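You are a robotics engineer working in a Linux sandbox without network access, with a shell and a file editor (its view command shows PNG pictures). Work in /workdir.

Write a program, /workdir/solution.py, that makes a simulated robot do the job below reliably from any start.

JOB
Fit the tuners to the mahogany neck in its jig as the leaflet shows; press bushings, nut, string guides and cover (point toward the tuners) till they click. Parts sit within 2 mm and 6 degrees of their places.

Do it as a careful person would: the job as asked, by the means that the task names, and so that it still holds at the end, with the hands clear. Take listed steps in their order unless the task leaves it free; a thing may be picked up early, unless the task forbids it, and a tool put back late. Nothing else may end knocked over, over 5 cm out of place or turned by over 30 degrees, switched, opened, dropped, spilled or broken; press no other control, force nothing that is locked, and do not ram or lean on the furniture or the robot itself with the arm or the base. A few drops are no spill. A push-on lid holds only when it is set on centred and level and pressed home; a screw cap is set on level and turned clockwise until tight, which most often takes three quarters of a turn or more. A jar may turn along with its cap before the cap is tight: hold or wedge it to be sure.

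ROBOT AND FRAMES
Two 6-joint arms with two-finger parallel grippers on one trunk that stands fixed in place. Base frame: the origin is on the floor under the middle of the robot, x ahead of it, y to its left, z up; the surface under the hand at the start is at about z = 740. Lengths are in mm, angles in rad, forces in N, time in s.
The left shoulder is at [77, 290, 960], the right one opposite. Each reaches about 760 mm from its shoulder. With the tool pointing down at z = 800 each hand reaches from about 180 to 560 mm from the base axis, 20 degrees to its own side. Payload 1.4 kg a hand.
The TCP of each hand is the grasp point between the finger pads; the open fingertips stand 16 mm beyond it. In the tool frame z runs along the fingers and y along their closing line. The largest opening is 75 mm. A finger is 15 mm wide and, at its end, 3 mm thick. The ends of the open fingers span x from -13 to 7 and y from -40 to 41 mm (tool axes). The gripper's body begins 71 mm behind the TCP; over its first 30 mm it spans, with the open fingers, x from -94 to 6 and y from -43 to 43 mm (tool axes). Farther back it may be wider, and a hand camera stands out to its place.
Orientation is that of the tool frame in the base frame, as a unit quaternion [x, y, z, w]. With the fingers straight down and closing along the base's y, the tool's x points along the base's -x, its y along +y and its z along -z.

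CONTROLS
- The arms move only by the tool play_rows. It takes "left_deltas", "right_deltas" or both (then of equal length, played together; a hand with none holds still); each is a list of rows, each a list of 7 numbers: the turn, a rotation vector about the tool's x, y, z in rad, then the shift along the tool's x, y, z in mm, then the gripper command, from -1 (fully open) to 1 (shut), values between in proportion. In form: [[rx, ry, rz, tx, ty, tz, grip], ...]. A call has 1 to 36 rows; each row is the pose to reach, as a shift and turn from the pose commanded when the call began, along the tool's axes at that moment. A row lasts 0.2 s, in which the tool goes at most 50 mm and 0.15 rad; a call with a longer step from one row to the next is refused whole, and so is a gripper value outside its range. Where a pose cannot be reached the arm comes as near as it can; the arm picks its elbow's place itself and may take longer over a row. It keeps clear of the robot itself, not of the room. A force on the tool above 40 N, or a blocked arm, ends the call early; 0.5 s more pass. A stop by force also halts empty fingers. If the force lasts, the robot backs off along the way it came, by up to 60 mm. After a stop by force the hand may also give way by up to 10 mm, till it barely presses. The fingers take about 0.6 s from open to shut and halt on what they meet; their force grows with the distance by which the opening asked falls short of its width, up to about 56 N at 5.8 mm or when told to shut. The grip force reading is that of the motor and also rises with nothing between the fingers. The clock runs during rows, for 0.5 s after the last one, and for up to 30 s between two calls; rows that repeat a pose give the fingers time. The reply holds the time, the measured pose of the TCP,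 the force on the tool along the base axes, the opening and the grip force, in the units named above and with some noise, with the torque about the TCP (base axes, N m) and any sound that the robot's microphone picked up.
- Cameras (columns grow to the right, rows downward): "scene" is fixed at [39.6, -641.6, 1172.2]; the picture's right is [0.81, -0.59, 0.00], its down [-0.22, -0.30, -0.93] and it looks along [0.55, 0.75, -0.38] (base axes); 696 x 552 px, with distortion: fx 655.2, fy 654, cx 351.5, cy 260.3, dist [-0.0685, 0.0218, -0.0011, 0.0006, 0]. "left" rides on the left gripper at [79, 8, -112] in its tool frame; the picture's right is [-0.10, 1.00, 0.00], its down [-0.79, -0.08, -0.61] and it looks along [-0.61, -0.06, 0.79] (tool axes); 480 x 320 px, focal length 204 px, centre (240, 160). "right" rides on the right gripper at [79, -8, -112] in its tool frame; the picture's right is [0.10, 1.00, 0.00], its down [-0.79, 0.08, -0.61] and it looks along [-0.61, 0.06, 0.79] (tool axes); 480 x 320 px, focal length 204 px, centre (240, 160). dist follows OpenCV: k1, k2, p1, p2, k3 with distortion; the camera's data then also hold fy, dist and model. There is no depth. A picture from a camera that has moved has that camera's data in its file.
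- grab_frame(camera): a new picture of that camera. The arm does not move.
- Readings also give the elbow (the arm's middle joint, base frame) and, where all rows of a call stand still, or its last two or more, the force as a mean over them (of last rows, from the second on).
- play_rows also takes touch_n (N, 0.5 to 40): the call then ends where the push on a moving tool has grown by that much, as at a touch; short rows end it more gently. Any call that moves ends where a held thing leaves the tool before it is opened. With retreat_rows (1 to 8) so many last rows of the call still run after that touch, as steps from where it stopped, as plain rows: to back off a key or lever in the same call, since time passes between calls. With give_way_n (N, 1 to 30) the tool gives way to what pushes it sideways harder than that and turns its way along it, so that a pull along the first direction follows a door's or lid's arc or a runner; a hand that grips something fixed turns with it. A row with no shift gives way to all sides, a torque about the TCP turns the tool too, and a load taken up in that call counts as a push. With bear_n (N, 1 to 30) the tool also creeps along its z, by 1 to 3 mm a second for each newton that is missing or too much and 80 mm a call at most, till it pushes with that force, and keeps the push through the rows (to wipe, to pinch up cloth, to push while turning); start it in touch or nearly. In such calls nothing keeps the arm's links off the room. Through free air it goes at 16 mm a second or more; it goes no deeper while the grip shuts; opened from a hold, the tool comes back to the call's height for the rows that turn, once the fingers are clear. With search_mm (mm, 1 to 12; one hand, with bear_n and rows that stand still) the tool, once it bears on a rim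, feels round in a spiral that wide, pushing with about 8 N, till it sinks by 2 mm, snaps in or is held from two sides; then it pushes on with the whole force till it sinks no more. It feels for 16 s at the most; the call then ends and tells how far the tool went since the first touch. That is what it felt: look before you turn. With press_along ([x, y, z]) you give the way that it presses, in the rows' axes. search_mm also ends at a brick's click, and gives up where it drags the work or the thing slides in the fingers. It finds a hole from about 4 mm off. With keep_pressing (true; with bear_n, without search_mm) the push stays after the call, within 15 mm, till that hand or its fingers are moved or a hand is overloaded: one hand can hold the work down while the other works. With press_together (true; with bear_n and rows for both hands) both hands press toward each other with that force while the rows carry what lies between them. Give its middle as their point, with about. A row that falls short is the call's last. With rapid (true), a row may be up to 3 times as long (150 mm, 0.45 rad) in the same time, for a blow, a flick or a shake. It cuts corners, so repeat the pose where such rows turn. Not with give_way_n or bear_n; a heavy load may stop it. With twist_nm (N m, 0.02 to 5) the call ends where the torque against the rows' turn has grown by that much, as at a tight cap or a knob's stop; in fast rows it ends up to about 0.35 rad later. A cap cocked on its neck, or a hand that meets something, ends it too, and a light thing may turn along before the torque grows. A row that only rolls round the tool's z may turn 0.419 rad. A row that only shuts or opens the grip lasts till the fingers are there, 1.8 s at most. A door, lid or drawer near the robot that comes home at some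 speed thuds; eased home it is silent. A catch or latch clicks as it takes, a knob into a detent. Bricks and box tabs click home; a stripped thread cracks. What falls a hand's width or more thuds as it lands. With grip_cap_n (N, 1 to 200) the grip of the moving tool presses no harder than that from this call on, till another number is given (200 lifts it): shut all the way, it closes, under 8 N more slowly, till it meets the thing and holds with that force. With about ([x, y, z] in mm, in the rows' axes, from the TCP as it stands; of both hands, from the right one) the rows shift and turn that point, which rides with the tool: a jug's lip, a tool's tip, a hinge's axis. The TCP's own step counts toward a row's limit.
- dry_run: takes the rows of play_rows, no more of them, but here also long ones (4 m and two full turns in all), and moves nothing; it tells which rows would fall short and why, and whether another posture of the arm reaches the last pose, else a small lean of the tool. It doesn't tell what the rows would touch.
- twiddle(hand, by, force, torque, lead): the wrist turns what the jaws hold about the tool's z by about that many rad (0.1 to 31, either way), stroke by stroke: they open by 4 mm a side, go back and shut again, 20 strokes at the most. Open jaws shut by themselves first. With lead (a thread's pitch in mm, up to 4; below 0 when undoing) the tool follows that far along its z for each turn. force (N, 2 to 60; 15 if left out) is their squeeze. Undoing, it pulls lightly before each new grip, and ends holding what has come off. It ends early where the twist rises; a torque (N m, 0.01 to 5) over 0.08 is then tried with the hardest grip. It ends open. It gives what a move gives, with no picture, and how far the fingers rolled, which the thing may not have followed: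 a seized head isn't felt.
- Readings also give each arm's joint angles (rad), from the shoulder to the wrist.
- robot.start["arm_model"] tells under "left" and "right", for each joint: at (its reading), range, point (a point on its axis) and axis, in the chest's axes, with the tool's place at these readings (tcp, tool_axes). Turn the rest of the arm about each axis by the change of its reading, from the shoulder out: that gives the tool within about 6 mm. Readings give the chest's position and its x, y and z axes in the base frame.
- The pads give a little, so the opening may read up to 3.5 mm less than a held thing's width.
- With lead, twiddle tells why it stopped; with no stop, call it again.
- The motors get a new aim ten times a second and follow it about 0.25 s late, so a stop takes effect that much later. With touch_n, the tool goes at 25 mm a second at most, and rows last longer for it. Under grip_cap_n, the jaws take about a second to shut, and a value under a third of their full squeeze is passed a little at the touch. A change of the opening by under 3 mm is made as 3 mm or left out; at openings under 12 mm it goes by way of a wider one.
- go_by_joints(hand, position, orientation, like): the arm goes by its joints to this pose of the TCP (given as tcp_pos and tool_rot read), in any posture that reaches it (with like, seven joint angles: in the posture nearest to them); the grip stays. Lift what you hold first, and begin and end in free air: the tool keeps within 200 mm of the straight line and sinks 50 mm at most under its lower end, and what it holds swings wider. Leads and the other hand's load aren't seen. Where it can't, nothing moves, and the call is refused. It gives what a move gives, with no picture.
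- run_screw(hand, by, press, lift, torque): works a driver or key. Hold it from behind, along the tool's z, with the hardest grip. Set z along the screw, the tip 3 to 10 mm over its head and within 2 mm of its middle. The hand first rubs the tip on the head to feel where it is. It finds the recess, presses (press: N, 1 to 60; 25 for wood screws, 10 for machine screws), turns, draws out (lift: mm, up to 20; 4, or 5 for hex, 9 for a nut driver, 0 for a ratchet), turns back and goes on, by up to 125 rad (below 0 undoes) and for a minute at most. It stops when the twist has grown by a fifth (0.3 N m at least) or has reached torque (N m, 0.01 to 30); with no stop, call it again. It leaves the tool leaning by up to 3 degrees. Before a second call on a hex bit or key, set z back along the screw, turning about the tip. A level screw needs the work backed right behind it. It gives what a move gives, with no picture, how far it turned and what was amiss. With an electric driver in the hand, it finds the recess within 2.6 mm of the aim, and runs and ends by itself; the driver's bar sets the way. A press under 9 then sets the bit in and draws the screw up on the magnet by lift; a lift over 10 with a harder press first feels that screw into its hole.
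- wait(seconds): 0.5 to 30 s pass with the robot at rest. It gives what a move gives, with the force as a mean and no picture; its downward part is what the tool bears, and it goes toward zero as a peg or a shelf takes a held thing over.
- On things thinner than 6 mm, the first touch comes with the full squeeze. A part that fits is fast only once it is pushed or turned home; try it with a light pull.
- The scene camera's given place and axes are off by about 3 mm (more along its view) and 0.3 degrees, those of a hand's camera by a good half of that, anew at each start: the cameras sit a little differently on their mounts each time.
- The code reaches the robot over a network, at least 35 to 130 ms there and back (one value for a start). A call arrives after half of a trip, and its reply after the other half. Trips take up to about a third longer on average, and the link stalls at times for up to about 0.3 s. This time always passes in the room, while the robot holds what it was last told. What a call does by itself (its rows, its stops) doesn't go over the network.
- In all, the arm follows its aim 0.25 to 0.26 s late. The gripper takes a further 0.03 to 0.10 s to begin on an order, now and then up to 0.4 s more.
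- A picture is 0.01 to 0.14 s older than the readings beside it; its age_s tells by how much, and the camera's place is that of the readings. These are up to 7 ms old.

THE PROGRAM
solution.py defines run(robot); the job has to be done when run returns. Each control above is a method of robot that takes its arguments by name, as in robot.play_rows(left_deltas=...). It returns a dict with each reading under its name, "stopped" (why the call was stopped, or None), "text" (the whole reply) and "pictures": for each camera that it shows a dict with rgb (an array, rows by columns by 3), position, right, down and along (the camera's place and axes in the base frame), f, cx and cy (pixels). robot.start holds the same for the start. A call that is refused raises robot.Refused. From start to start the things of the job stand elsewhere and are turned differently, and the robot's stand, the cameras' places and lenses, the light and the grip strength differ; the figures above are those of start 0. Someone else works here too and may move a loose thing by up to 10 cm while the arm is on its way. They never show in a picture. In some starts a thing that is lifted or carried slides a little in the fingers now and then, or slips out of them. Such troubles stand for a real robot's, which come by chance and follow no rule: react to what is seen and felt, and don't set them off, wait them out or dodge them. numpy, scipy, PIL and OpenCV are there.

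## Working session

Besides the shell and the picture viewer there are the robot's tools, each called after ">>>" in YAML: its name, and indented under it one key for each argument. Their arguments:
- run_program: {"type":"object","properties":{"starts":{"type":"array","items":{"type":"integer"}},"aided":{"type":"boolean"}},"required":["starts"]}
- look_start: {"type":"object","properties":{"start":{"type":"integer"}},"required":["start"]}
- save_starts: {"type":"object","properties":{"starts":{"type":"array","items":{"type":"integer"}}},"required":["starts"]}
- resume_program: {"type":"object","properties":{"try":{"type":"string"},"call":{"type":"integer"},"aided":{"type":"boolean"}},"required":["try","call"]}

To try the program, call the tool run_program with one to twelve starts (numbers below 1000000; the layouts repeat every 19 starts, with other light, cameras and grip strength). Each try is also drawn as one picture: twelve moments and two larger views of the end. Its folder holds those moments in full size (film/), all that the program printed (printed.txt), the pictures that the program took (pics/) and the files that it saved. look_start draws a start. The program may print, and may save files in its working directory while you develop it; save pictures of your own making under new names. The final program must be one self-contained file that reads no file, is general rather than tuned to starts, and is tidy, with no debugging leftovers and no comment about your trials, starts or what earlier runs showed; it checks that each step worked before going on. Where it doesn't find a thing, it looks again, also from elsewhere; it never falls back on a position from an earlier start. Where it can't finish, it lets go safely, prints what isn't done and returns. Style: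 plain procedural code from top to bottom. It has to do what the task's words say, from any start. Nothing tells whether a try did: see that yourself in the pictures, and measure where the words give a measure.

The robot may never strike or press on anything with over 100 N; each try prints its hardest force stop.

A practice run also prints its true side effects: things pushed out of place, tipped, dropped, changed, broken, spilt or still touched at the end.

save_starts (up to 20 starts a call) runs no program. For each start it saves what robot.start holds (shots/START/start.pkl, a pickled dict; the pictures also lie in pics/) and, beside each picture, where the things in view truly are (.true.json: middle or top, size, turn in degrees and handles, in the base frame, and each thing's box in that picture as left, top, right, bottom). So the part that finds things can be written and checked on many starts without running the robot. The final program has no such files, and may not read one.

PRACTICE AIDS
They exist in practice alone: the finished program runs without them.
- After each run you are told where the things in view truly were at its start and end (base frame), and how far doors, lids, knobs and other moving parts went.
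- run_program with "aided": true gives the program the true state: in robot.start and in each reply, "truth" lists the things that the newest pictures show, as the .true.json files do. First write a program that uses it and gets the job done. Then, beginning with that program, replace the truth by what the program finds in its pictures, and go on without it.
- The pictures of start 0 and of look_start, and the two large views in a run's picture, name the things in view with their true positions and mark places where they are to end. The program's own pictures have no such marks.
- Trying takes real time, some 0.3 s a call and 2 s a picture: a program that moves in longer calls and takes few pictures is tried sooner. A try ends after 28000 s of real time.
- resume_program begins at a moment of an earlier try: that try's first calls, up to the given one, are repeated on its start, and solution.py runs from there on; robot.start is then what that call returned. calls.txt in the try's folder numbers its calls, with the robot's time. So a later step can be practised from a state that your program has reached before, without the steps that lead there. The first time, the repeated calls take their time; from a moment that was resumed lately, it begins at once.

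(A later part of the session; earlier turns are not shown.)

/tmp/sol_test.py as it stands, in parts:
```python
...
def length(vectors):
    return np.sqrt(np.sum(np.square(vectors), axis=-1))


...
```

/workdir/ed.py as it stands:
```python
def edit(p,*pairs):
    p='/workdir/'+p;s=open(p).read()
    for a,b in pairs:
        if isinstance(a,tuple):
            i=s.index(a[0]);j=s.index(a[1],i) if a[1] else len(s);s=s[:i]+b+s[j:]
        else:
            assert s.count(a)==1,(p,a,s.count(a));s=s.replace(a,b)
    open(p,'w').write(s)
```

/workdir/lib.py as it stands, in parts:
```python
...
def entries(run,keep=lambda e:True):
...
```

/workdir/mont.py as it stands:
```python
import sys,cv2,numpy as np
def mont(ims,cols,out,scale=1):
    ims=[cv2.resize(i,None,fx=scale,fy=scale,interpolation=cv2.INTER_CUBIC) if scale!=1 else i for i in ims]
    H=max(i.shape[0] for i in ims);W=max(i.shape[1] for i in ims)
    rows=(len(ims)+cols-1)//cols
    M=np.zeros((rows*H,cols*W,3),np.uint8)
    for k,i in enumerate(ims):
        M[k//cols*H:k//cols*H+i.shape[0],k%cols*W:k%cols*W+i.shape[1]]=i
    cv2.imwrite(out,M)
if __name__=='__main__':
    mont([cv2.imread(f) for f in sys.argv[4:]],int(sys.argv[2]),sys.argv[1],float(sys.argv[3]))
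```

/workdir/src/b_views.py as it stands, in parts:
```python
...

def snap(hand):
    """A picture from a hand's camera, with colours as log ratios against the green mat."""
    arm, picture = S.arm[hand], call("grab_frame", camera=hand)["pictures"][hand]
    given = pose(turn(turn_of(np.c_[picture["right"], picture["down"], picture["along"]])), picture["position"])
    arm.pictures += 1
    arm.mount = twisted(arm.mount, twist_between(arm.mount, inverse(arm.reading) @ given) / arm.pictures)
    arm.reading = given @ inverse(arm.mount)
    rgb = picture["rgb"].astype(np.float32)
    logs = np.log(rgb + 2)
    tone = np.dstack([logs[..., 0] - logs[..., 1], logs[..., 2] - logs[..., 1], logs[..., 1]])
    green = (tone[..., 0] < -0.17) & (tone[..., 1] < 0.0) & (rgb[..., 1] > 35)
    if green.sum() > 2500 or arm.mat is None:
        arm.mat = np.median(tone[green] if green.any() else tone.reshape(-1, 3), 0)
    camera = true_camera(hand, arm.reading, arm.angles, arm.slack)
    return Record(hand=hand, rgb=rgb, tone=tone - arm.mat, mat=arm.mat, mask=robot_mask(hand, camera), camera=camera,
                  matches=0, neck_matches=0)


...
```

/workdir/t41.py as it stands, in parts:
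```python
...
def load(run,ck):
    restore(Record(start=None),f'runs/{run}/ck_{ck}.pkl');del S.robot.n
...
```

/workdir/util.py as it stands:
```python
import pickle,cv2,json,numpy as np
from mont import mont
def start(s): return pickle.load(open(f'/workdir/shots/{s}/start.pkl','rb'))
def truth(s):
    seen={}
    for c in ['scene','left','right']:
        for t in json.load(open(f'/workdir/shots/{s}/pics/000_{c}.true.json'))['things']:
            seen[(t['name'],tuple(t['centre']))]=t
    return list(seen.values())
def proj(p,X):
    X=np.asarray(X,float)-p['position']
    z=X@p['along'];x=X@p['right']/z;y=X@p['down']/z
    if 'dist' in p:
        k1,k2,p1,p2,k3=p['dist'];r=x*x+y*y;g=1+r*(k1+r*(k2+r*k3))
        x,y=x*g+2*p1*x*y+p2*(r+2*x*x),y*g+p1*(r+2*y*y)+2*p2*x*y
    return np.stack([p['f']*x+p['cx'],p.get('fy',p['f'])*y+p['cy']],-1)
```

```bash
cd /workdir && cat src/f_survey.py src/z_run.py src/i_job.py; grep -n "\.mat\b\|\.tone" src/*.py; ls shots | wc -l; ls shots | tr '\n' ' '
```

```text
# ---------------------------------------------------------------- getting to know the bench

def view_of(hand, target, distance, **options):
    tool, cost = viewpoint(hand, np.array(target, float), distance, **options)
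    if np.isinf(cost):
        raise Setback(f"the {hand} camera can't get there")
    travel(hand, tool, np.inf)
    return look(hand)


def nest_sides_found(view):
    """How many of the nest's sides lie in the picture just where they should."""
    marks = outline_marks("jig", "nest", rectangle(*SLABS["nest"][1:]), 4)
    error, found = match_marks(view, view.camera, marks[:, :3], marks[:, 3:6], marks, np.full(len(marks), 3.0))
    return sum(np.mean((found & (abs(error) < 2))[marks[:, 3:6] @ way > 0.9]) > 0.35 for way in (X, Y, -X, -Y))


def find_nest(hand, first):
    """Looks for the nest, centres the camera on it and ties the arm to the bench."""
    for guess in ((0, 0), (0, 0), (-100, -100), (-100, 100), (100, 100), (100, -100)):
        target = np.r_[guess, 762.0]
        for _ in range(4):
            travel(hand, viewpoint(hand, target, 290, steepness=15 * DEG)[0], np.inf)
            view = snap(hand)
            middle = nest_in(view)
            if middle is None or length(middle[:2] - target[:2]) < 35:
                break
            target[:2] = middle[:2]
        if middle is None:
            continue
        if first:
            S.origin = S.origin + middle
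            view.camera = shifted(view.camera, -middle)
        saved = S.state.copy(), S.spread.copy(), dict(S.body)
        if nest_sides_found(anchor(view)) == 4 and view.matches > 100:
            return view
        S.state, S.spread, S.body = saved
    raise Setback("the nest wasn't found")


def measure_fingers(hand):
    """Sees the fingers against the bench at three openings."""
    shots = []
    for width in (75, 45, 20):
        set_fingers(hand, width)
        shots.append((snap(hand), S.arm[hand].width))
    fit_fingers(hand, shots)


SURVEY = {"right": [(0, -110), (-130, -150), (-130, -270), (0, -260), (130, -270), (130, -140), (120, 20), (-130, -30)],
          "left": [(130, 130), (130, 300), (110, 460), (0, 480), (-130, 450), (-130, 330), (-130, 210), (-130, 90)]}
BENCH_AREAS = (((TABLE_FRONT, 80), (-90, 540)), ((TABLE_FRONT, 210), (-350, -90)))


def neck_pattern():
    """Points on and round the neck, and how each counts for mahogany, for rosewood and for a bright spot."""
    rows = [(x, y, HEAD_TOP, 0, 0, -3) for x, y in POSTS]
    rows += [(0, y, FINGERBOARD_TOP, 0, 0, 3) for y in (187.5, 245.3, 297, 343, 452.5, 481.3, 506.5)]
    for side in (1, -1):
        for gap, sign in ((-12, 0.5), (-4, 1), (4, -0.7), (12, -0.4)):
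            rows += [(side * (x + gap), y, HEAD_TOP, sign, 0, 0) for x, y in HEAD_SIDE[1:]]
            rows += [(side * 12, -68 - gap, HEAD_TOP, sign, 0, 0)]
            rows += [(side * (neck_half_width(y) + gap), y, FINGERBOARD_TOP, 0, sign, 0) for y in np.linspace(115, 535, 12)]
            rows += [(side * 12, y, FINGERBOARD_TOP, 0, sign, 0) for y in (NUT_EDGE - gap, NECK_END + gap)]
    return np.array(rows)


def neck_signs(view):
    """Where a picture shows mahogany, rosewood and bright spots, with a blank margin round it."""
    tone = cv2.GaussianBlur(view.tone, (0, 0), 1.2)
    woods = [np.exp(-np.sum(((tone - mean) / [0.08, 0.06, 0.8]) ** 2, -1) / 2) - 0.25 for mean in ((0.65, 0, -0.2), (0.34, 0.12, -0.45))]
    spots = np.clip(3 * (tone[..., 2] - cv2.GaussianBlur(tone[..., 2], (0, 0), 6)), -1, 1)
    return np.pad(np.dstack([*woods, spots]) * (view.mask == 0)[..., None], ((20, 20), (20, 20), (0, 0))).astype(np.float32)


def find_neck(views, centre, shifts, turns):
    """Finds the neck, whose middle is within so much of a centre: many guesses are improved, and ever fewer kept."""
    pattern, signs, chance = neck_pattern(), [neck_signs(view) for view in views], np.random.default_rng(S.setbacks)
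    limits = np.r_[turns, shifts]
    guesses = (np.c_[chance.triangular(-1, 0, 1, (16000, 3)), chance.uniform(-1, 1, (16000, 3))] * limits)[:, None]
    for blur, kept in zip((9, 8, 7, 6, 5, 4, 4, 3, 3, 2, 2, 2, 1.5, 1.5, 1, 1), np.geomspace(300, 2, 16).astype(int)):
        frames = pose(turn(guesses.reshape(-1, 6)[:, :3]), centre + guesses.reshape(-1, 6)[:, 3:]) @ pose(position=-NECK_BALANCE * Y)
        places, score = apply(frames, pattern[:, :3]).astype(np.float32), 0
        for view, sign in zip(views, signs):
            pixels, depth = project(view.camera, places)
            score = score + np.einsum("nij,ij,ni->n", sample(cv2.GaussianBlur(sign, (0, 0), blur), pixels + 20), pattern[:, 3:], depth > 20)
        scores = score.reshape(len(guesses), -1)
        best = guesses[np.arange(len(guesses)), scores.argmax(1)][np.argsort(-scores.max(1))[:kept]]
        steps = chance.normal(size=(kept, 4000 // kept, 6)) * blur * [0.002, 0.03, 0.003, 0.7, 2, 1]
        steps *= chance.uniform(0, 1, steps.shape) ** 2 * (np.arange(4000 // kept) > 0)[:, None]
        guesses = np.clip(best[:, None] + 2 * steps, -limits, limits)
    expect_body("neck", frames[score.argmax()], np.minimum([0.005, 0.03, 0.006, 1.5, 1.5, 1.5], limits), NECK_BALANCE * Y)


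def survey():
    """Ties both arms to the bench, and finds the neck and the loose parts."""
    S.parts, S.cradle, S.neck_known, views = [], None, False, []
    forget()
    expect_bench()
    for hand in ("right", "left"):
        views.append(find_nest(hand, hand == "right"))
        measure_fingers(hand)
        views += [view_of(hand, (x, y, 750), 210) for x, y in SURVEY[hand]]
    centre_origin()
    views = [view for view in views if view.matches > 40]
    find_neck(views, (135, 250, 764), (60, 60, 1), (0.002, 0.005, 0.1))
    S.cradle, S.neck_known, S.marks = S.body["neck"], True, np.vstack([bench_marks(), neck_marks()])
    map_ground()
    for area in BENCH_AREAS:
        S.parts += find_parts(views, area, S.parts)
    note("survey", views=views, found=S.parts)


def overview(targets, distance, widest=9.0):
    """Pictures of these places on the bench, each by the hand that gets there most easily."""
    costs = [{hand: viewpoint(hand, np.r_[target, 750.0], distance)[1] + 0.004 * length(target + S.origin[:2] - [200, 300 * SIDE[hand]])
              for hand in HANDS} for target in targets]
    views = []
    for hand in sorted(HANDS, key=lambda each: each != S.active):
        for target, cost in zip(targets, costs):
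            tool = viewpoint(hand, np.r_[target, 750.0], distance)[0]
            if hand == min(cost, key=cost.get) and cost[hand] < np.inf and can_reach(hand, [tool]):
                travel(hand, tool, np.inf)
                views.append(look(hand, widest))
    return views


def recount(views, area):
    """Strikes off the loose parts that have left an area, and adds those that are new in it."""
    map_ground()
    for part in [part for part in S.parts if not part.fitted and not part.lodged]:
        showing = views_on(views, middle_of(part))
        if showing and lies_within(part, area):
            seen = refit(part.kind, showing, part.frame, np.diag([0.01, 0.01, 0.02, 1, 1, 0.1]))
            if seen.colour < 0.1:
                S.parts.remove(part)
    found = find_parts(views, area, [part for part in S.parts if not is_doubtful(part)])
    S.parts = [part for part in S.parts if not (is_doubtful(part) and any(overlap(each, part) for each in found))] + found
    note("recount", views=views, found=found)


def search_round(spot):
    """Looks round the place where a part went missing."""
    x, y = np.clip(spot[:2], [-90, -280], [110, 480])
    corners = [(x + i * 55, y + j * 55) for i, j in ((-1, -1), (1, -1), (1, 1), (-1, 1))]
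    recount(overview(np.array(corners), 210), ((max(x - 140, TABLE_FRONT), min(x + 140, 215)), (max(y - 140, -400), min(y + 140, 620))))


def search_bench():
    """Lists the loose parts anew, from other places each time."""
    S.searches += 1
    targets = np.array(SURVEY["right"] + SURVEY["left"] + [(0, 0), (0, 160), (0, 320)]) + 45 * np.sin(S.searches * np.array([2.1, 1.3]))
    views = overview(targets, 190)
    S.parts = [part for part in S.parts if part.fitted or part.lodged]
    recount(views, ((TABLE_FRONT, 215), (-400, 620)))


# ---------------------------------------------------------------- the job

def lay_down(hand):
    """Lowers whatever is between the fingers until it touches, and lets go of it."""
    arm = S.arm[hand]
    arm.held, arm.load = None, 0.0
    glide(hand, shifted(tool_pose(hand), (TABLE + 12 - tool_pose(hand)[2, 3]) * Z), 5, touch_n=12)
    set_fingers(hand, arm.width + 25)


def free_hands():
    """Leaves both hands open and up, setting down what they still hold."""
    for hand, arm in S.arm.items():
        if arm.held and arm.held.kind == "neck":
            put_neck_down()
        elif arm.held:
            rise(hand)
            set_aside(hand)
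        if arm.load:
            bear(hand, 0.0)
        if arm.grip > 0.9 and arm.width > 20:
            lay_down(hand)
        elif arm.grip > 0.6:
            set_fingers(hand, 22)
        rise(hand)


def see_jig():
    """Finds the jig again, which may have been dragged a little; what stands in it has gone along."""
    before = S.body["jig"]
    for _ in range(3):
        known = S.body["jig"]
        disturb("jig", [0, 0, 0.02, 6, 6, 0], 240 * Y, ["neck"] if neck_is_on_posts() else [])
        views = overview(apply(known, np.outer([-50, 30, 490], Y))[:, :2], 250, 30.0)
        if neck_is_on_posts() and sum(view.neck_matches for view in views) < 60:
            seat = inverse(S.body["neck"]) @ S.body["jig"]
            see_neck()
            if abs(S.body["neck"][2, 3] - NECK_LEVEL) < 2:
                S.body["jig"] = S.body["neck"] @ seat
        note("jig", moved=twist_between(known, S.body["jig"]))
        if length(twist_between(known, S.body["jig"])[3:]) < 3:
            break
    for part in S.parts:
        if part.fitted or part.lodged:
            part.frame = S.body["jig"] @ inverse(before) @ part.frame


def accomplish(task, step, *details):
    """Takes a step of the job, and takes it afresh after each setback."""
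    outer = S.setbacks
    for S.setbacks in range(14):
        try:
            free_hands()
            if S.setbacks and S.neck_known:
                see_jig()
            if S.missed_at is not None:
                spot, S.missed_at = S.missed_at, None
                search_round(spot)
            step(*details)
            S.setbacks = outer
            for arm in S.arm.values():
                arm.refused = []
            return
        except (Setback, S.robot.Refused) as trouble:
            print(f"{task}: {trouble}")
            note("setback", trouble=str(trouble))
    raise Defeat


def check_neck():
    """Sets the neck straight again if the pressing has shifted it."""
    see_neck()
    note("final", off=list(neck_offsets(neck_goal())))
    if not neck_is_down(1.8):
        mount_neck()


def withdraw():
    """Takes the hands away from the work; what can't be set down in good order is lowered until it touches."""
    for hand, arm in S.arm.items():
        try:
            free_hands()
        except (Setback, S.robot.Refused):
            pass
        try:
            if arm.held:
                lay_down(hand)
            park(hand)
        except (Setback, S.robot.Refused) as trouble:
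            print(f"The {hand} hand stays where it is: {trouble}")


# The steps in the leaflet's order: name, function, and the function's arguments.
STEPS = [("finding the things", survey), ("the tuners", seat_tuners), ("the neck", mount_neck),
         *((f"bushing {k + 1}", fit_part, "bushing", (x, y, 8.1)) for k, (x, y) in enumerate(POSTS)),
         ("the nut", fit_part, "nut", (0, 103.55, 20.3)), ("the cover", fit_part, "cover", (0, 74, 7.9)),
         *((f"string guide {k + 1}", fit_part, "guide", (x, y, 7.6)) for k, (x, y) in enumerate(GUIDE_HOLES)),
         ("the last check of the neck", check_neck)]


def run(robot):
    begin(robot)
    work()


def work():
    try:
        for step in STEPS[S.done:]:
            accomplish(*step)
            S.done += 1
            checkpoint(step[0])
        print("All parts are fitted.")
    except Defeat:
        print("Not done:", ", ".join(step[0] for step in STEPS[S.done:]))
    withdraw()


# ---------------------------------------------------------------- the tuners

POCKET_FLOOR, POCKET_DEPTH, POST_OFFSET = 759.7, 5.3, 1.8
TUNER_LIMITS = (2.4, -2.0, 2.0, 4.5 * DEG)


def tuner_place(x, y):
    return "far tuner" if x > 0 else "near tuner", S.body["jig"] @ pose(turn(Z * np.pi * (x < 0)), (x, y + POST_OFFSET, POCKET_FLOOR))


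def part_at(kind, goal):
    """The part of this kind that is fitted at a goal, or None."""
    return next((part for part in S.parts if part.fitted and part.kind == kind and length(part.frame[:3, 3] - goal[:3, 3]) < 12), None)


def seat_tuner(x, y):
    part = found_in_place(*tuner_place(x, y), POCKET_DEPTH)
    if part is None:
        hand = fetch(*tuner_place(x, y))
        hold_over(hand, tuner_place(x, y)[1][None], POCKET_DEPTH + 7)
        goal = tuner_place(x, y)[1]
        lower_into(hand, goal, POCKET_DEPTH, 0)
        bring(hand, goal, 1.5, 0.7, 1)
        part = let_go(hand)
        disturb("jig", [0, 0, 0.0005, 0.2, 0.2, 0], 240 * Y)
    if not confirm(part, tuner_place(x, y)[1], POCKET_DEPTH, *TUNER_LIMITS):
        raise Setback(f"the {part.kind} doesn't sit in its place")


def seat_tuners():
    """Fills the nest, the far row first, and then looks whether all six tuners are still in place."""
    for x, y in sorted(POSTS, key=lambda post: -post[0]):
        if not part_at(*tuner_place(x, y)):
            accomplish("a tuner", seat_tuner, x, y)
            checkpoint("a tuner")
    map_obstacles()
    views = close_views(S.body["jig"][:3, 3] + 775 * Z, 50, 3)
    for x, y in POSTS:
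        part = part_at(*tuner_place(x, y))
        seen = refit(part.kind, views, part.frame, np.diag([0.02, 0.02, 0.05, 1, 1, 0.5]), star([0, 0, 0, 1.5, 1.5, 0]))
        note("seated", part=seen, off=twist_between(tuner_place(x, y)[1], seen.frame))
        part.fitted = is_there(seen) and sits_well(seen.frame, tuner_place(x, y)[1], False, *TUNER_LIMITS)
        part.frame, part.lodged = seen.frame, is_there(seen) and not part.fitted
    if not all(part_at(*tuner_place(x, y)) for x, y in POSTS):
        raise Setback("a tuner has left its place")
src/b_views.py:104:    if green.sum() > 2500 or arm.mat is None:
src/b_views.py:105:        arm.mat = np.median(tone[green] if green.any() else tone.reshape(-1, 3), 0)
src/b_views.py:107:    return Record(hand=hand, rgb=rgb, tone=tone - arm.mat, mat=arm.mat, mask=robot_mask(hand, camera), camera=camera,
src/c_bench.py:92:    tone = np.roll(sample(view.tone, line), 3, 1)
src/c_bench.py:165:    blue = ((view.tone[..., 1] > 0.35) & (view.tone[..., 2] > -1.1) & (view.tone[..., 0] < 0.05)).astype(np.uint8)
src/d_parts.py:208:    tone, rgb = cv2.GaussianBlur(view.tone, (0, 0), 0.6), cv2.GaussianBlur(view.rgb, (0, 0), 0.6)
src/f_survey.py:72:    tone = cv2.GaussianBlur(view.tone, (0, 0), 1.2)
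19
0 1 10 11 12 13 14 15 16 17 18 2 3 4 5 6 7 8 9 
```

>>> save_starts:
  starts: [100,101,102,103,104,105,106,107,108,109,110,111,112,113,114,115,116,117,118,59]

```text
shots/100: start.pkl, pics/000_scene.true.json, pics/000_right.true.json, pics/000_left.true.json
shots/101: start.pkl, pics/000_scene.true.json, pics/000_right.true.json, pics/000_left.true.json
shots/102: start.pkl, pics/000_scene.true.json, pics/000_right.true.json, pics/000_left.true.json
shots/103: start.pkl, pics/000_scene.true.json, pics/000_right.true.json, pics/000_left.true.json
shots/104: start.pkl, pics/000_scene.true.json, pics/000_right.true.json, pics/000_left.true.json
shots/105: start.pkl, pics/000_scene.true.json, pics/000_right.true.json, pics/000_left.true.json
shots/106: start.pkl, pics/000_scene.true.json, pics/000_right.true.json, pics/000_left.true.json
shots/107: start.pkl, pics/000_scene.true.json, pics/000_right.true.json, pics/000_left.true.json
shots/108: start.pkl, pics/000_scene.true.json, pics/000_right.true.json, pics/000_left.true.json
shots/109: start.pkl, pics/000_scene.true.json, pics/000_right.true.json, pics/000_left.true.json
shots/110: start.pkl, pics/000_scene.true.json, pics/000_right.true.json, pics/000_left.true.json
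shots/111: start.pkl, pics/000_scene.true.json, pics/000_right.true.json, pics/000_left.true.json
shots/112: start.pkl, pics/000_scene.true.json, pics/000_right.true.json, pics/000_left.true.json
shots/113: start.pkl, pics/000_scene.true.json, pics/000_right.true.json, pics/000_left.true.json
shots/114: start.pkl, pics/000_scene.true.json, pics/000_right.true.json, pics/000_left.true.json
shots/115: start.pkl, pics/000_scene.true.json, pics/000_right.true.json, pics/000_left.true.json
shots/116: start.pkl, pics/000_scene.true.json, pics/000_right.true.json, pics/000_left.true.json
shots/117: start.pkl, pics/000_scene.true.json, pics/000_right.true.json, pics/000_left.true.json
shots/118: start.pkl, pics/000_scene.true.json, pics/000_right.true.json, pics/000_left.true.json
shots/59: start.pkl, pics/000_scene.true.json, pics/000_right.true.json, pics/000_left.true.json
```

>>> save_starts:
  starts: [119,120,121,122,123,124,125,126,127,128,129,130,131,132,133,134,135,136,137,138]

```text
shots/119: start.pkl, pics/000_scene.true.json, pics/000_right.true.json, pics/000_left.true.json
shots/120: start.pkl, pics/000_scene.true.json, pics/000_right.true.json, pics/000_left.true.json
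shots/121: start.pkl, pics/000_scene.true.json, pics/000_right.true.json, pics/000_left.true.json
shots/122: start.pkl, pics/000_scene.true.json, pics/000_right.true.json, pics/000_left.true.json
shots/123: start.pkl, pics/000_scene.true.json, pics/000_right.true.json, pics/000_left.true.json
shots/124: start.pkl, pics/000_scene.true.json, pics/000_right.true.json, pics/000_left.true.json
shots/125: start.pkl, pics/000_scene.true.json, pics/000_right.true.json, pics/000_left.true.json
shots/126: start.pkl, pics/000_scene.true.json, pics/000_right.true.json, pics/000_left.true.json
shots/127: start.pkl, pics/000_scene.true.json, pics/000_right.true.json, pics/000_left.true.json
shots/128: start.pkl, pics/000_scene.true.json, pics/000_right.true.json, pics/000_left.true.json
shots/129: start.pkl, pics/000_scene.true.json, pics/000_right.true.json, pics/000_left.true.json
shots/130: start.pkl, pics/000_scene.true.json, pics/000_right.true.json, pics/000_left.true.json
shots/131: start.pkl, pics/000_scene.true.json, pics/000_right.true.json, pics/000_left.true.json
shots/132: start.pkl, pics/000_scene.true.json, pics/000_right.true.json, pics/000_left.true.json
shots/133: start.pkl, pics/000_scene.true.json, pics/000_right.true.json, pics/000_left.true.json
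shots/134: start.pkl, pics/000_scene.true.json, pics/000_right.true.json, pics/000_left.true.json
shots/135: start.pkl, pics/000_scene.true.json, pics/000_right.true.json, pics/000_left.true.json
shots/136: start.pkl, pics/000_scene.true.json, pics/000_right.true.json, pics/000_left.true.json
shots/137: start.pkl, pics/000_scene.true.json, pics/000_right.true.json, pics/000_left.true.json
shots/138: start.pkl, pics/000_scene.true.json, pics/000_right.true.json, pics/000_left.true.json
```

>>> save_starts:
  starts: [139,140,141,142,143,144,145,146,147,148,149,150,151,152,153,154,155,156,157,158]

```text
shots/139: start.pkl, pics/000_scene.true.json, pics/000_right.true.json, pics/000_left.true.json
shots/140: start.pkl, pics/000_scene.true.json, pics/000_right.true.json, pics/000_left.true.json
shots/141: start.pkl, pics/000_scene.true.json, pics/000_right.true.json, pics/000_left.true.json
shots/142: start.pkl, pics/000_scene.true.json, pics/000_right.true.json, pics/000_left.true.json
shots/143: start.pkl, pics/000_scene.true.json, pics/000_right.true.json, pics/000_left.true.json
shots/144: start.pkl, pics/000_scene.true.json, pics/000_right.true.json, pics/000_left.true.json
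shots/145: start.pkl, pics/000_scene.true.json, pics/000_right.true.json, pics/000_left.true.json
shots/146: start.pkl, pics/000_scene.true.json, pics/000_right.true.json, pics/000_left.true.json
shots/147: start.pkl, pics/000_scene.true.json, pics/000_right.true.json, pics/000_left.true.json
shots/148: start.pkl, pics/000_scene.true.json, pics/000_right.true.json, pics/000_left.true.json
shots/149: start.pkl, pics/000_scene.true.json, pics/000_right.true.json, pics/000_left.true.json
shots/150: start.pkl, pics/000_scene.true.json, pics/000_right.true.json, pics/000_left.true.json
shots/151: start.pkl, pics/000_scene.true.json, pics/000_right.true.json, pics/000_left.true.json
shots/152: start.pkl, pics/000_scene.true.json, pics/000_right.true.json, pics/000_left.true.json
shots/153: start.pkl, pics/000_scene.true.json, pics/000_right.true.json, pics/000_left.true.json
shots/154: start.pkl, pics/000_scene.true.json, pics/000_right.true.json, pics/000_left.true.json
shots/155: start.pkl, pics/000_scene.true.json, pics/000_right.true.json, pics/000_left.true.json
shots/156: start.pkl, pics/000_scene.true.json, pics/000_right.true.json, pics/000_left.true.json
shots/157: start.pkl, pics/000_scene.true.json, pics/000_right.true.json, pics/000_left.true.json
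shots/158: start.pkl, pics/000_scene.true.json, pics/000_right.true.json, pics/000_left.true.json
```

```bash
cd /workdir && cat > t60.py <<'E'
import pickle, numpy as np, cv2, glob
ids = sorted(int(p.split('/')[1]) for p in glob.glob('shots/*'))
ims=[]
rows=[]
for s in ids:
    st = pickle.load(open(f'shots/{s}/start.pkl','rb'))
    for h in ('left','right'):
        rgb = st['pictures'][h]['rgb'].astype(np.float32)
        logs=np.log(rgb+2); tone=np.dstack([logs[...,0]-logs[...,1], logs[...,2]-logs[...,1], logs[...,1]])
        sm = cv2.GaussianBlur(tone,(0,0),2)[:215]
        g = -(sm[...,0]+sm[...,1])
        ok = sm[...,2]>3.0
        top = ok & (g>np.percentile(g[ok],90))
        m = np.median(sm[top],0)
        near = ok & (np.hypot(sm[...,0]-m[0], sm[...,1]-m[1])<0.08)
        m2 = np.median(tone[:215][near],0)
        green=(tone[...,0]<-0.17)&(tone[...,1]<0)&(rgb[...,1]>35)
        m0=np.median(tone[green],0)
        rows.append((s,h,*m2,near.sum(),*m0,green.sum(), rgb[:215].mean(), (rgb[:215].max(2)>250).mean()))
a=np.array([r[2:] for r in rows])
print('mat  min',a[:,:3].min(0).round(2),'max',a[:,:3].max(0).round(2),'mean',a[:,:3].mean(0).round(2),'sd',a[:,:3].std(0).round(2))
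for r in sorted(rows,key=lambda r:-r[2])[:8]+sorted(rows,key=lambda r:r[2])[:4]+sorted(rows,key=lambda r:-r[3])[:4]+sorted(rows,key=lambda r:r[4])[:5]+sorted(rows,key=lambda r:-r[4])[:5]:
    print(r[0],r[1],np.round(r[2:5],2),r[5],np.round(r[6:9],2),r[9],round(float(r[10])),round(r[11],3))
E
python t60.py
```

```text
mat  min [-0.35 -0.31  4.38] max [-0.1  -0.1   5.11] mean [-0.24 -0.18  4.75] sd [0.04 0.04 0.16]
59 left [-0.1  -0.31  4.6 ] 34499 [-0.18 -0.52  4.16] 2 90 0.003
139 left [-0.12 -0.26  4.68] 46293 [-0.17 -0.29  4.68] 112 101 0.019
101 right [-0.14 -0.22  4.88] 37918 [-0.17 -0.24  4.84] 482 87 0.004
129 left [-0.17 -0.26  4.8 ] 42657 [-0.19 -0.27  4.84] 30010 109 0.056
147 left [-0.17 -0.28  4.57] 34201 [-0.18 -0.29  4.58] 23237 77 0.0
59 right [-0.17 -0.27  4.75] 44304 [-0.18 -0.28  4.79] 26680 95 0.0
118 left [-0.18 -0.25  4.39] 34228 [-0.19 -0.26  4.48] 27663 76 0.0
100 left [-0.18 -0.29  4.45] 48880 [-0.19 -0.29  4.47] 41735 74 0.0
108 left [-0.35 -0.1   4.64] 27458 [-0.35 -0.11  4.64] 47969 81 0.001
133 left [-0.34 -0.13  4.78] 41731 [-0.34 -0.13  4.78] 54697 96 0.0
143 left [-0.34 -0.14  4.78] 44919 [-0.34 -0.13  4.79] 61669 109 0.001
116 right [-0.33 -0.11  4.93] 47408 [-0.33 -0.11  4.89] 56260 112 0.004
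108 left [-0.35 -0.1   4.64] 27458 [-0.35 -0.11  4.64] 47969 81 0.001
121 right [-0.29 -0.11  4.79] 51469 [-0.29 -0.11  4.77] 61639 93 0.0
123 right [-0.27 -0.11  4.8 ] 21309 [-0.27 -0.11  4.79] 28079 75 0.0
156 right [-0.27 -0.11  4.85] 42172 [-0.27 -0.11  4.84] 53976 105 0.001
103 left [-0.22 -0.25  4.38] 43020 [-0.22 -0.25  4.39] 51502 72 0.0
118 left [-0.18 -0.25  4.39] 34228 [-0.19 -0.26  4.48] 27663 76 0.0
8 left [-0.22 -0.18  4.43] 40371 [-0.22 -0.18  4.44] 51365 79 0.0
115 left [-0.26 -0.17  4.43] 32355 [-0.27 -0.16  4.44] 44324 80 0.0
122 left [-0.2  -0.23  4.43] 40412 [-0.2  -0.23  4.45] 44739 80 0.0
136 right [-0.23 -0.14  5.11] 42518 [-0.23 -0.15  5.09] 49027 121 0.026
106 right [-0.27 -0.16  5.1 ] 23775 [-0.27 -0.16  5.1 ] 29573 108 0.008
139 right [-0.2 -0.2  5.1] 49149 [-0.2  -0.2   5.08] 55606 124 0.063
109 right [-0.23 -0.15  5.09] 35828 [-0.23 -0.15  5.06] 47157 117 0.014
145 right [-0.23 -0.11  5.09] 35537 [-0.23 -0.12  5.06] 44291 115 0.018
```

```bash
cd /workdir && python - <<'E'
from ed import edit
edit('src/b_views.py',
('''def snap(hand):''','''def mat_tone(tone, before):
    """The green mat's tone in a picture: that of the pixels that look as it did before, or at first of the greenest."""
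    tones = cv2.GaussianBlur(tone, (0, 0), 1.5)[::2, ::2].reshape(-1, 3)
    tones = tones[tones[:, 2] > 3.5]
    if before is None:
        before = np.median(tones[np.argsort(tones[:, 0] + tones[:, 1])[:3000]], 0)
    alike = length(tones[:, :2] - before[:2]) < 0.08
    return np.median(tones[alike], 0) if alike.sum() > 600 else before


def snap(hand):'''),
('''    green = (tone[..., 0] < -0.17) & (tone[..., 1] < 0.0) & (rgb[..., 1] > 35)
    if green.sum() > 2500 or arm.mat is None:
        arm.mat = np.median(tone[green] if green.any() else tone.reshape(-1, 3), 0)
''','''    arm.mat = mat_tone(tone, arm.mat)
'''))
edit('src/f_survey.py',('view.matches > 100:','view.matches > max(100 - 20 * S.setbacks, 50):'))
E
cat lib.py | head -80; cat > t61.py <<'E'
import sys
from lib import *
for run in sys.argv[1:]:
    mats={'left':None,'right':None}; d=[]; seen=set()
    for e in entries(run):
        vs = e.get('views') or ([e['view']] if 'view' in e else [])
        for v in vs:
            rgb=v.rgb.astype(np.float32)
            key=hash(rgb[::40,::40].tobytes())
            if key in seen: continue
            seen.add(key)
            logs=np.log(rgb+2); tone=np.dstack([logs[...,0]-logs[...,1], logs[...,2]-logs[...,1], logs[...,1]])
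            mats[v.hand]=mat_tone(tone,mats[v.hand])
            d.append(np.r_[v.hand=='left',mats[v.hand],mats[v.hand]-v.mat])
    d=np.array(d)
    for h in (0,1):
        k=d[d[:,0]==h]
        if len(k): print(run,h,len(k),'new mean',k[:,1:4].mean(0).round(3),'sd',k[:,1:4].std(0).round(3),'diff mean',k[:,4:].mean(0).round(3),'max',abs(k[:,4:]).max(0).round(3))
E
python t61.py 071_start59 071_start31 071_start27 071_start38
```

```text
# development: loads the source parts into this namespace
import glob,pickle,sys,time
for f in sorted(glob.glob('/workdir/src/*.py')): exec(compile(open(f).read(),f,'exec'))
from mont import mont
from util import start,truth
np.set_printoptions(precision=2,suppress=True,linewidth=180)
def bgr(v,gamma=1): return np.ascontiguousarray((np.clip(v[:,:,::-1]/255.,0,1)**gamma*255).astype(np.uint8))
def replay(path,each=None):
    D=pickle.load(open(path,'rb'));cur={}
    begin(Record(start=D['start'],grab_frame=lambda camera:{'pictures':{camera:cur['p']}}));expect_bench();V=[];first=True
    for h in HANDS[::-1]:
        cur['p']=D['start']['pictures'][h];v=snap(h);n=nest_in(v)
        try: fit_fingers(h,[(v,S.arm[h].width)])
        except Setback as e: print(e)
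        if n is None: print('no nest',h);continue
        if first: S.origin=S.origin+n;v=snap(h);first=False
        anchor(v);V.append(v);v.tag='start';v.k=-1
    if each: each()
    for k,e in enumerate(D['log']):
        if e['cam']=='scene': continue
        take_readings(e['read']);cur['p']=e['pic'];v=look(e['cam']);v.tag=e['tag'];v.k=k;v.truth=e['truth'];V.append(v)
    return V
def draw(v,pts,col=(0,0,255),im=None,sc=1):
    if im is None: im=cv2.resize(bgr(v.rgb),None,fx=sc,fy=sc,interpolation=cv2.INTER_CUBIC)
    uv,z=project(v.camera,pts)
    for u,w in (uv[z>20]+.5)*sc-.5:
        if abs(u)+abs(w)<1e4: cv2.circle(im,(int(round(u)),int(round(w))),0 if sc<3 else 1,col,-1)
    return im
def markpts():
    F=np.array([S.body[n] for n in BODY_STATE])[S.marks[:,16].astype(int)]
    return np.einsum('nij,nj->ni',F[:,:3,:3],S.marks[:,:3])+F[:,:3,3]
def ortho(V,x0,x1,y0,y1,z,sc,F=np.eye(4),pw=6):
    # picture right = +y, down = +x (so that it is seen from above, unmirrored)
    gy,gx=np.meshgrid(np.arange(y0,y1,1/sc),np.arange(x0,x1,1/sc));P=apply(F,np.stack([gx,gy,gx*0+z],-1).reshape(-1,3)).reshape(gx.shape+(3,));A=0;W=1e-30
    for v in V:
        if v.matches<60: continue
        uv,d=project(v.camera,P);ok=(d>20)&(uv[...,0]>0)&(uv[...,0]<479)&(uv[...,1]>0)&(uv[...,1]<319)
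        uv=uv.astype('f4');ok&=cv2.remap(v.mask,uv,None,0)==0
        w=ok*((v.camera[2,3]-P[...,2])/np.maximum(d,20)**3*1e4)**pw
        A=A+cv2.remap(v.rgb,uv,None,cv2.INTER_CUBIC)*w[...,None];W=W+w
    return A/W[...,None]
def grid(im,x0,y0,sc,step=10):
    for k in range(int(np.ceil(y0/step)),int((y0+im.shape[1]/sc)/step)+1):
        u=int(round((k*step-y0)*sc));cv2.line(im,(u,0),(u,8),(0,255,255));cv2.putText(im,str(k*step),(u-10,20),0,.4,(0,255,255))
        for j in range(int(np.ceil(x0/step)),int((x0+im.shape[0]/sc)/step)+1):
            w=int(round((j*step-x0)*sc));cv2.drawMarker(im,(u,w),(0,255,255),0,3)
            cv2.putText(im,str(j*step),(2,w+4),0,.4,(0,255,255))
    return im
def slim(v): return Record(**{**vars(v),'rgb':v.rgb.astype(np.uint8),'tone':None,'mat':S.arm[v.hand].mat if not hasattr(v,'mat') else v.mat})
def fat(v):
    rgb=v.rgb.astype('f4');l=np.log(rgb+2)
    return Record(**{**vars(v),'rgb':rgb,'tone':np.dstack([l[...,0]-l[...,1],l[...,2]-l[...,1],l[...,1]])-v.mat})
def extra(r): return [l for l in r['text'].split('\n') if not l.startswith(('left_','right_','chest','time_s','left joints','right joints','head pan','truth'))]
def overlay(v,parts,c,half,out=200):
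    uv,d=project(v.camera,np.array(c,float));r=half*204/d;k=out/(2*r);A=np.array([[k,0,out/2-.5-k*uv[0]],[0,k,out/2-.5-k*uv[1]]])
    im=cv2.warpAffine(bgr(v.rgb,.8),A,(out,out),flags=cv2.INTER_CUBIC)
    for p in parts:
        P=visible_edges(S.shapes[p.kind],p.frame[None],v,110)[0][0]
        for u,w in project(v.camera,P)[0]*k+A[:,2]:
            if 0<=u<out-1 and 0<=w<out-1: im[int(w+.5),int(u+.5)]=(255,0,255)
    return im
def mid(p):
    C=np.vstack([b.corners for b in S.shapes[p.kind].solids]);return apply(p.frame,((C.min(0)+C.max(0))/2)[None])[0]
def dg(T): return np.r_[turn_of(T),T[:3,3]]
def tilt(p): return np.degrees(np.arccos(np.clip(p.frame[2,2],-1,1)))
def text(im,t): cv2.putText(im,t,(2,12),0,.42,(0,255,255));return im
LOG=[]
def note(what,**k):
    if not hasattr(S.robot,'n'): return
    def sl(v):
        v=slim(v);v.maps=v.slopes=None;v.rgb=cv2.imencode('.png',v.rgb)[1];v.mask=cv2.imencode('.png',v.mask)[1];return v
    e=dict(what=what,call=S.robot.n,**k)
    if 'view' in e: e['view']=sl(e['view'])
    if 'views' in e: e['views']=[sl(v) for v in e['views']]
    for n in ('part',):
        if n in e and e[n] is not None: e[n]=Record(**vars(e[n]))
    if 'found' in e: e['found']=[Record(**vars(p)) for p in e['found']]
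    if what not in('settle','nudge','press'): e['truth']=S.robot.truth;e['body']=dict(S.body)
    if what not in('settle','nudge','press'):
        with open('notes.pkls','ab') as o: pickle.dump(e,o)Traceback (most recent call last):
  File "/workdir/t61.py", line 17, in <module>
    k=d[d[:,0]==h]
        ~^^^^^
IndexError: too many indices for array: array is 1-dimensional, but 2 were indexed
```

```bash
cd /workdir && sed -n 80,200p lib.py; cat show.py; cat sb.sh; cat t10.py
```

```text
        with open('notes.pkls','ab') as o: pickle.dump(e,o)
    def f(x):
        if isinstance(x,np.ndarray) and x.shape==(6,): return str(np.r_[x[:3]/DEG,x[3:]].round(1))
        if isinstance(x,Record) and hasattr(x,'kind'): return '<%s %s t%.0f c%.2f e%.2f>'%(x.kind,x.frame[:3,3].round(1),tilt(x),getattr(x,'colour',0),getattr(x,'edges',0))
        if isinstance(x,Record) and hasattr(x,'matches'): return 'm%d/%d'%(x.matches,x.neck_matches)
        if isinstance(x,Record): return ' '.join(f'{a}={f(b)}' for a,b in vars(x).items() if not (isinstance(b,np.ndarray) and b.ndim>1))
        if isinstance(x,list): return ','.join(map(f,x))
        if isinstance(x,float): return '%.2f'%x
        if isinstance(x,np.ndarray): return str(x.round(1))
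        return str(x)
    with open('log.txt','a') as o: print(S.robot.n,what,*[f'{a}={f(b)}' for a,b in k.items()],file=o)
def checkpoint(name=None):
    d={k:v for k,v in vars(S).items() if k not in('robot','shapes','grips','obstacles','ground','footing','reply','seen')}
    pickle.dump(d,open(f'ck_{S.robot.n}.pkl','wb'));note('checkpoint',name=name)
def restore(robot,path):
    S.missed_at=None;S.searches=0;S.clicks=0;S.neck_known=True;S.setbacks=0;S.done=1
    vars(S).update(pickle.load(open(path,'rb')));S.robot=robot;robot.n=int(path.split('_')[-1][:-4]);S.shapes=part_shapes();S.grips=part_grips();S.reply=robot.start
    if len(S.state)==86:
        S.state=np.r_[S.state,np.zeros(6)];P=np.eye(92)*1e-10;P[:86,:86]=S.spread;S.spread=P;S.body['jig']=np.eye(4);S.marks[S.marks[:,16]<0,16]=3
    for a in S.arm.values(): a.load=getattr(a,'load',0.);a.windup=getattr(a,'windup',np.zeros(6));a.refused=getattr(a,'refused',[]);a.command=getattr(a,'command',None)
    for p in S.parts: p.failed=getattr(p,'failed',[]);p.tries=getattr(p,'tries',0);p.lodged=getattr(p,'lodged',False);p.inspected=getattr(p,'inspected',False);p.edges=getattr(p,'edges',1.)
    S.parts=[p for k,p in enumerate(S.parts) if not any(q.kind==p.kind and length(q.frame[:3,3]-p.frame[:3,3])<3 for q in S.parts[k+1:])]
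    centre_origin();map_obstacles()
def savelog(): pickle.dump(dict(log=[],origin=S.origin,cradle=getattr(S,'cradle',None)),open('notes.pkl','wb'))
class Refused(Exception): pass
def entries(run,keep=lambda e:True):
    import os
    d='/workdir/runs/'+run if os.path.isdir('/workdir/runs/'+run) else glob.glob(f'/workdir/runs/{run}*')[0]
    f=open(d+'/notes.pkls','rb');S.shapes=getattr(S,'shapes',None) or part_shapes()
    while True:
        try: e=pickle.load(f)
        except EOFError: return
        if not keep(e): continue
        for v in e.get('views',[e['view']] if 'view' in e else []): v.rgb=cv2.imdecode(v.rgb,-1);v.mask=cv2.imdecode(v.mask,-1)
        yield e
def tru(name,zmin=770):
    r=[]
    for t in S.robot.truth or []:
        p=[v for k,v in t.items() if k.startswith(('middle','centre','center','pos'))]
        if name in t['name'] and p and p[0][2]>zmin: r.append([round(a) for a in p[0]])
    return r
def trf(name,zmin=770): return str([(t['centre'],t.get('tilt'),t.get('foot_top_z')) for t in S.robot.truth or [] if name in t['name'] and t['centre'][2]>zmin])
def presstest(hand,tip,forces,name,eye=None,part=None):
    arm=S.arm[hand]
    start, angles, strain = arm.reading, arm.angles, -jacobian(hand, tip)[5] / STIFFNESS
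    command = with_lag(hand, start, angles, arm.lag);c=S.clicks
    for force in forces:
        target = with_lag(hand, start, angles, arm.lag + force * strain)
        reply = play(hand, rows_for(hand, command, straight(command, target, 6) + [target] * 2))
        command=target
        note("ptest",view=look(eye) if eye else snap(hand),part=part,force=force,read=arm.force,moved=twist_between(start @ pose(position=tip), arm.reading @ pose(position=tip)),tr=trf(name))
        if S.clicks>c or reply["stopped"]: break
    if not reply["stopped"]: play(hand, rows_for(hand, command, straight(command, start, 10)))
    arm.lag=np.zeros(6)
    note("ptest",view=look(eye) if eye else snap(hand),part=part,tr=trf(name))
_look=look
def look(hand,widest=9.):
    v=_look(hand,widest);S.seen={**getattr(S,'seen',{}),hand:v};return v
from lib import *
import os
sel=sys.argv[2].split(',');lo,hi=(int(a) for a in sys.argv[3:5]) if len(sys.argv)>4 else (0,1e9);ims=[]
full=os.environ.get('FULL');sz=int(os.environ.get('SZ',220))
for e in entries(sys.argv[1],lambda e:(e['what'] in sel or str(e['call']) in sel or sel==['all']) and lo<=e['call']<=hi):
    for v in e.get('views',[e['view']] if 'view' in e else []):
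        P=e.get('found') or ([e['part']] if e.get('part') is not None else [])
        if full or not P: im=bgr(v.rgb,.8)
        else: im=overlay(v,[] if os.environ.get('RAW') else P,mid(P[0]),S.shapes[P[0].kind].radius*(.75 if 'tuner' in P[0].kind else 1)+int(os.environ.get('PAD',8)),sz)
        ims.append(text(im,'%d %s'%(e['call'],e['what'])))
mont(ims,3 if max(i.shape[1] for i in ims)>400 else min(len(ims),1400//sz),'v/a.png')
#!/bin/bash
# sb.sh RUN lo hi : condensed log
awk -v a=$2 -v b=$3 '$1>=a && $1<=b' runs/$1/log.txt | grep -v ' nudge \| settle \| press force\| carried \| jig moved\| seated ' | sed -e 's/np.float64//g; s/  */ /g; s/\[ /[/g; s/ \]/]/g; s/views\?=//; s/part=//; s/change=/ch=/; s/ slid=False.*//; s/move=hand=//; s/trouble=//' | cut -c1-${4:-150}
# t10.py RUN name lo hi : moves of things, by the truth
import sys;from lib import *
run=sys.argv[1];name=sys.argv[2];lo=int(sys.argv[3]) if len(sys.argv)>3 else 0;hi=int(sys.argv[4]) if len(sys.argv)>4 else 1e9
seen=set()
for e in entries(run,lambda e:lo<=e['call']<=hi):
    r=[(*map(int,t['centre']),int(t.get('yaw') or 0) if len(sys.argv)>5 else '',t.get('tilt')) for t in e.get('truth') or [] if name in t['name']]
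    new=[x for x in r if x not in seen];seen|=set(r)
    if new: print(e['call'],e['what'],*['(%s)'%' '.join(str(a) for a in x if a!='') for x in new],end='; ')
print()
```

```bash
cd /workdir && python t61.py 071_start31 071_start27 071_start38 2>&1 | tail; tail -n 30 runs/071_start38/printed.txt | cut -c1-150; grep -n "setback\|checkpoint" runs/071_start38/log.txt | cut -c1-110 | tail -n 24
```

```text
071_start31 0 90 new mean [-0.25 -0.14  4.59] sd [0.   0.   0.11] diff mean [-0. -0.  0.] max [0.   0.   0.03]
071_start31 1 145 new mean [-0.22 -0.15  4.48] sd [0.01 0.01 0.13] diff mean [ 0.   -0.   -0.01] max [0.01 0.   0.16]
071_start27 0 93 new mean [-0.25 -0.22  4.68] sd [0.01 0.   0.14] diff mean [-0. -0.  0.] max [0.   0.   0.02]
071_start27 1 157 new mean [-0.25 -0.22  4.45] sd [0.01 0.01 0.1 ] diff mean [-0. -0. -0.] max [0.   0.   0.02]
071_start38 0 92 new mean [-0.24 -0.22  4.7 ] sd [0.   0.01 0.1 ] diff mean [-0. -0.  0.] max [0.   0.   0.01]
071_start38 1 53 new mean [-0.23 -0.23  4.56] sd [0.01 0.01 0.12] diff mean [ 0. -0. -0.] max [0.   0.   0.03]
a tuner: the far tuner isn't in the fingers as it should be
bushing 5: the left hand was stopped
bushing 5: the left arm was stopped on its way
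bushing 5: the left hand was stopped
bushing 5: the left hand was stopped
bushing 5: the left hand was stopped
bushing 5: the left hand was stopped
bushing 5: the left hand was stopped
bushing 5: the left hand was stopped
bushing 5: the left hand was stopped
bushing 5: the left hand was stopped
bushing 5: the left hand was stopped
bushing 5: the left hand was stopped
bushing 5: the left hand was stopped
bushing 5: the left hand was stopped
Not done: bushing 5, bushing 6, the nut, the cover, string guide 1, string guide 2, the last check of the neck
1463 1200s
287:364 checkpoint name=a tuner
454:453 checkpoint name=a tuner
506:500 checkpoint name=a tuner
593:562 checkpoint name=a tuner
600:571 checkpoint name=the tuners
644:681 checkpoint name=the neck
763:771 checkpoint name=bushing 1
856:848 checkpoint name=bushing 2
925:916 checkpoint name=bushing 3
1079:1018 checkpoint name=bushing 4
1281:1250 setback trouble=the left hand was stopped
1285:1254 setback trouble=the left arm was stopped on its way
1287:1271 setback trouble=the left hand was stopped
1289:1288 setback trouble=the left hand was stopped
1291:1305 setback trouble=the left hand was stopped
1293:1322 setback trouble=the left hand was stopped
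1295:1339 setback trouble=the left hand was stopped
1297:1356 setback trouble=the left hand was stopped
1299:1373 setback trouble=the left hand was stopped
1301:1390 setback trouble=the left hand was stopped
1303:1407 setback trouble=the left hand was stopped
1305:1424 setback trouble=the left hand was stopped
1307:1441 setback trouble=the left hand was stopped
1309:1458 setback trouble=the left hand was stopped
```

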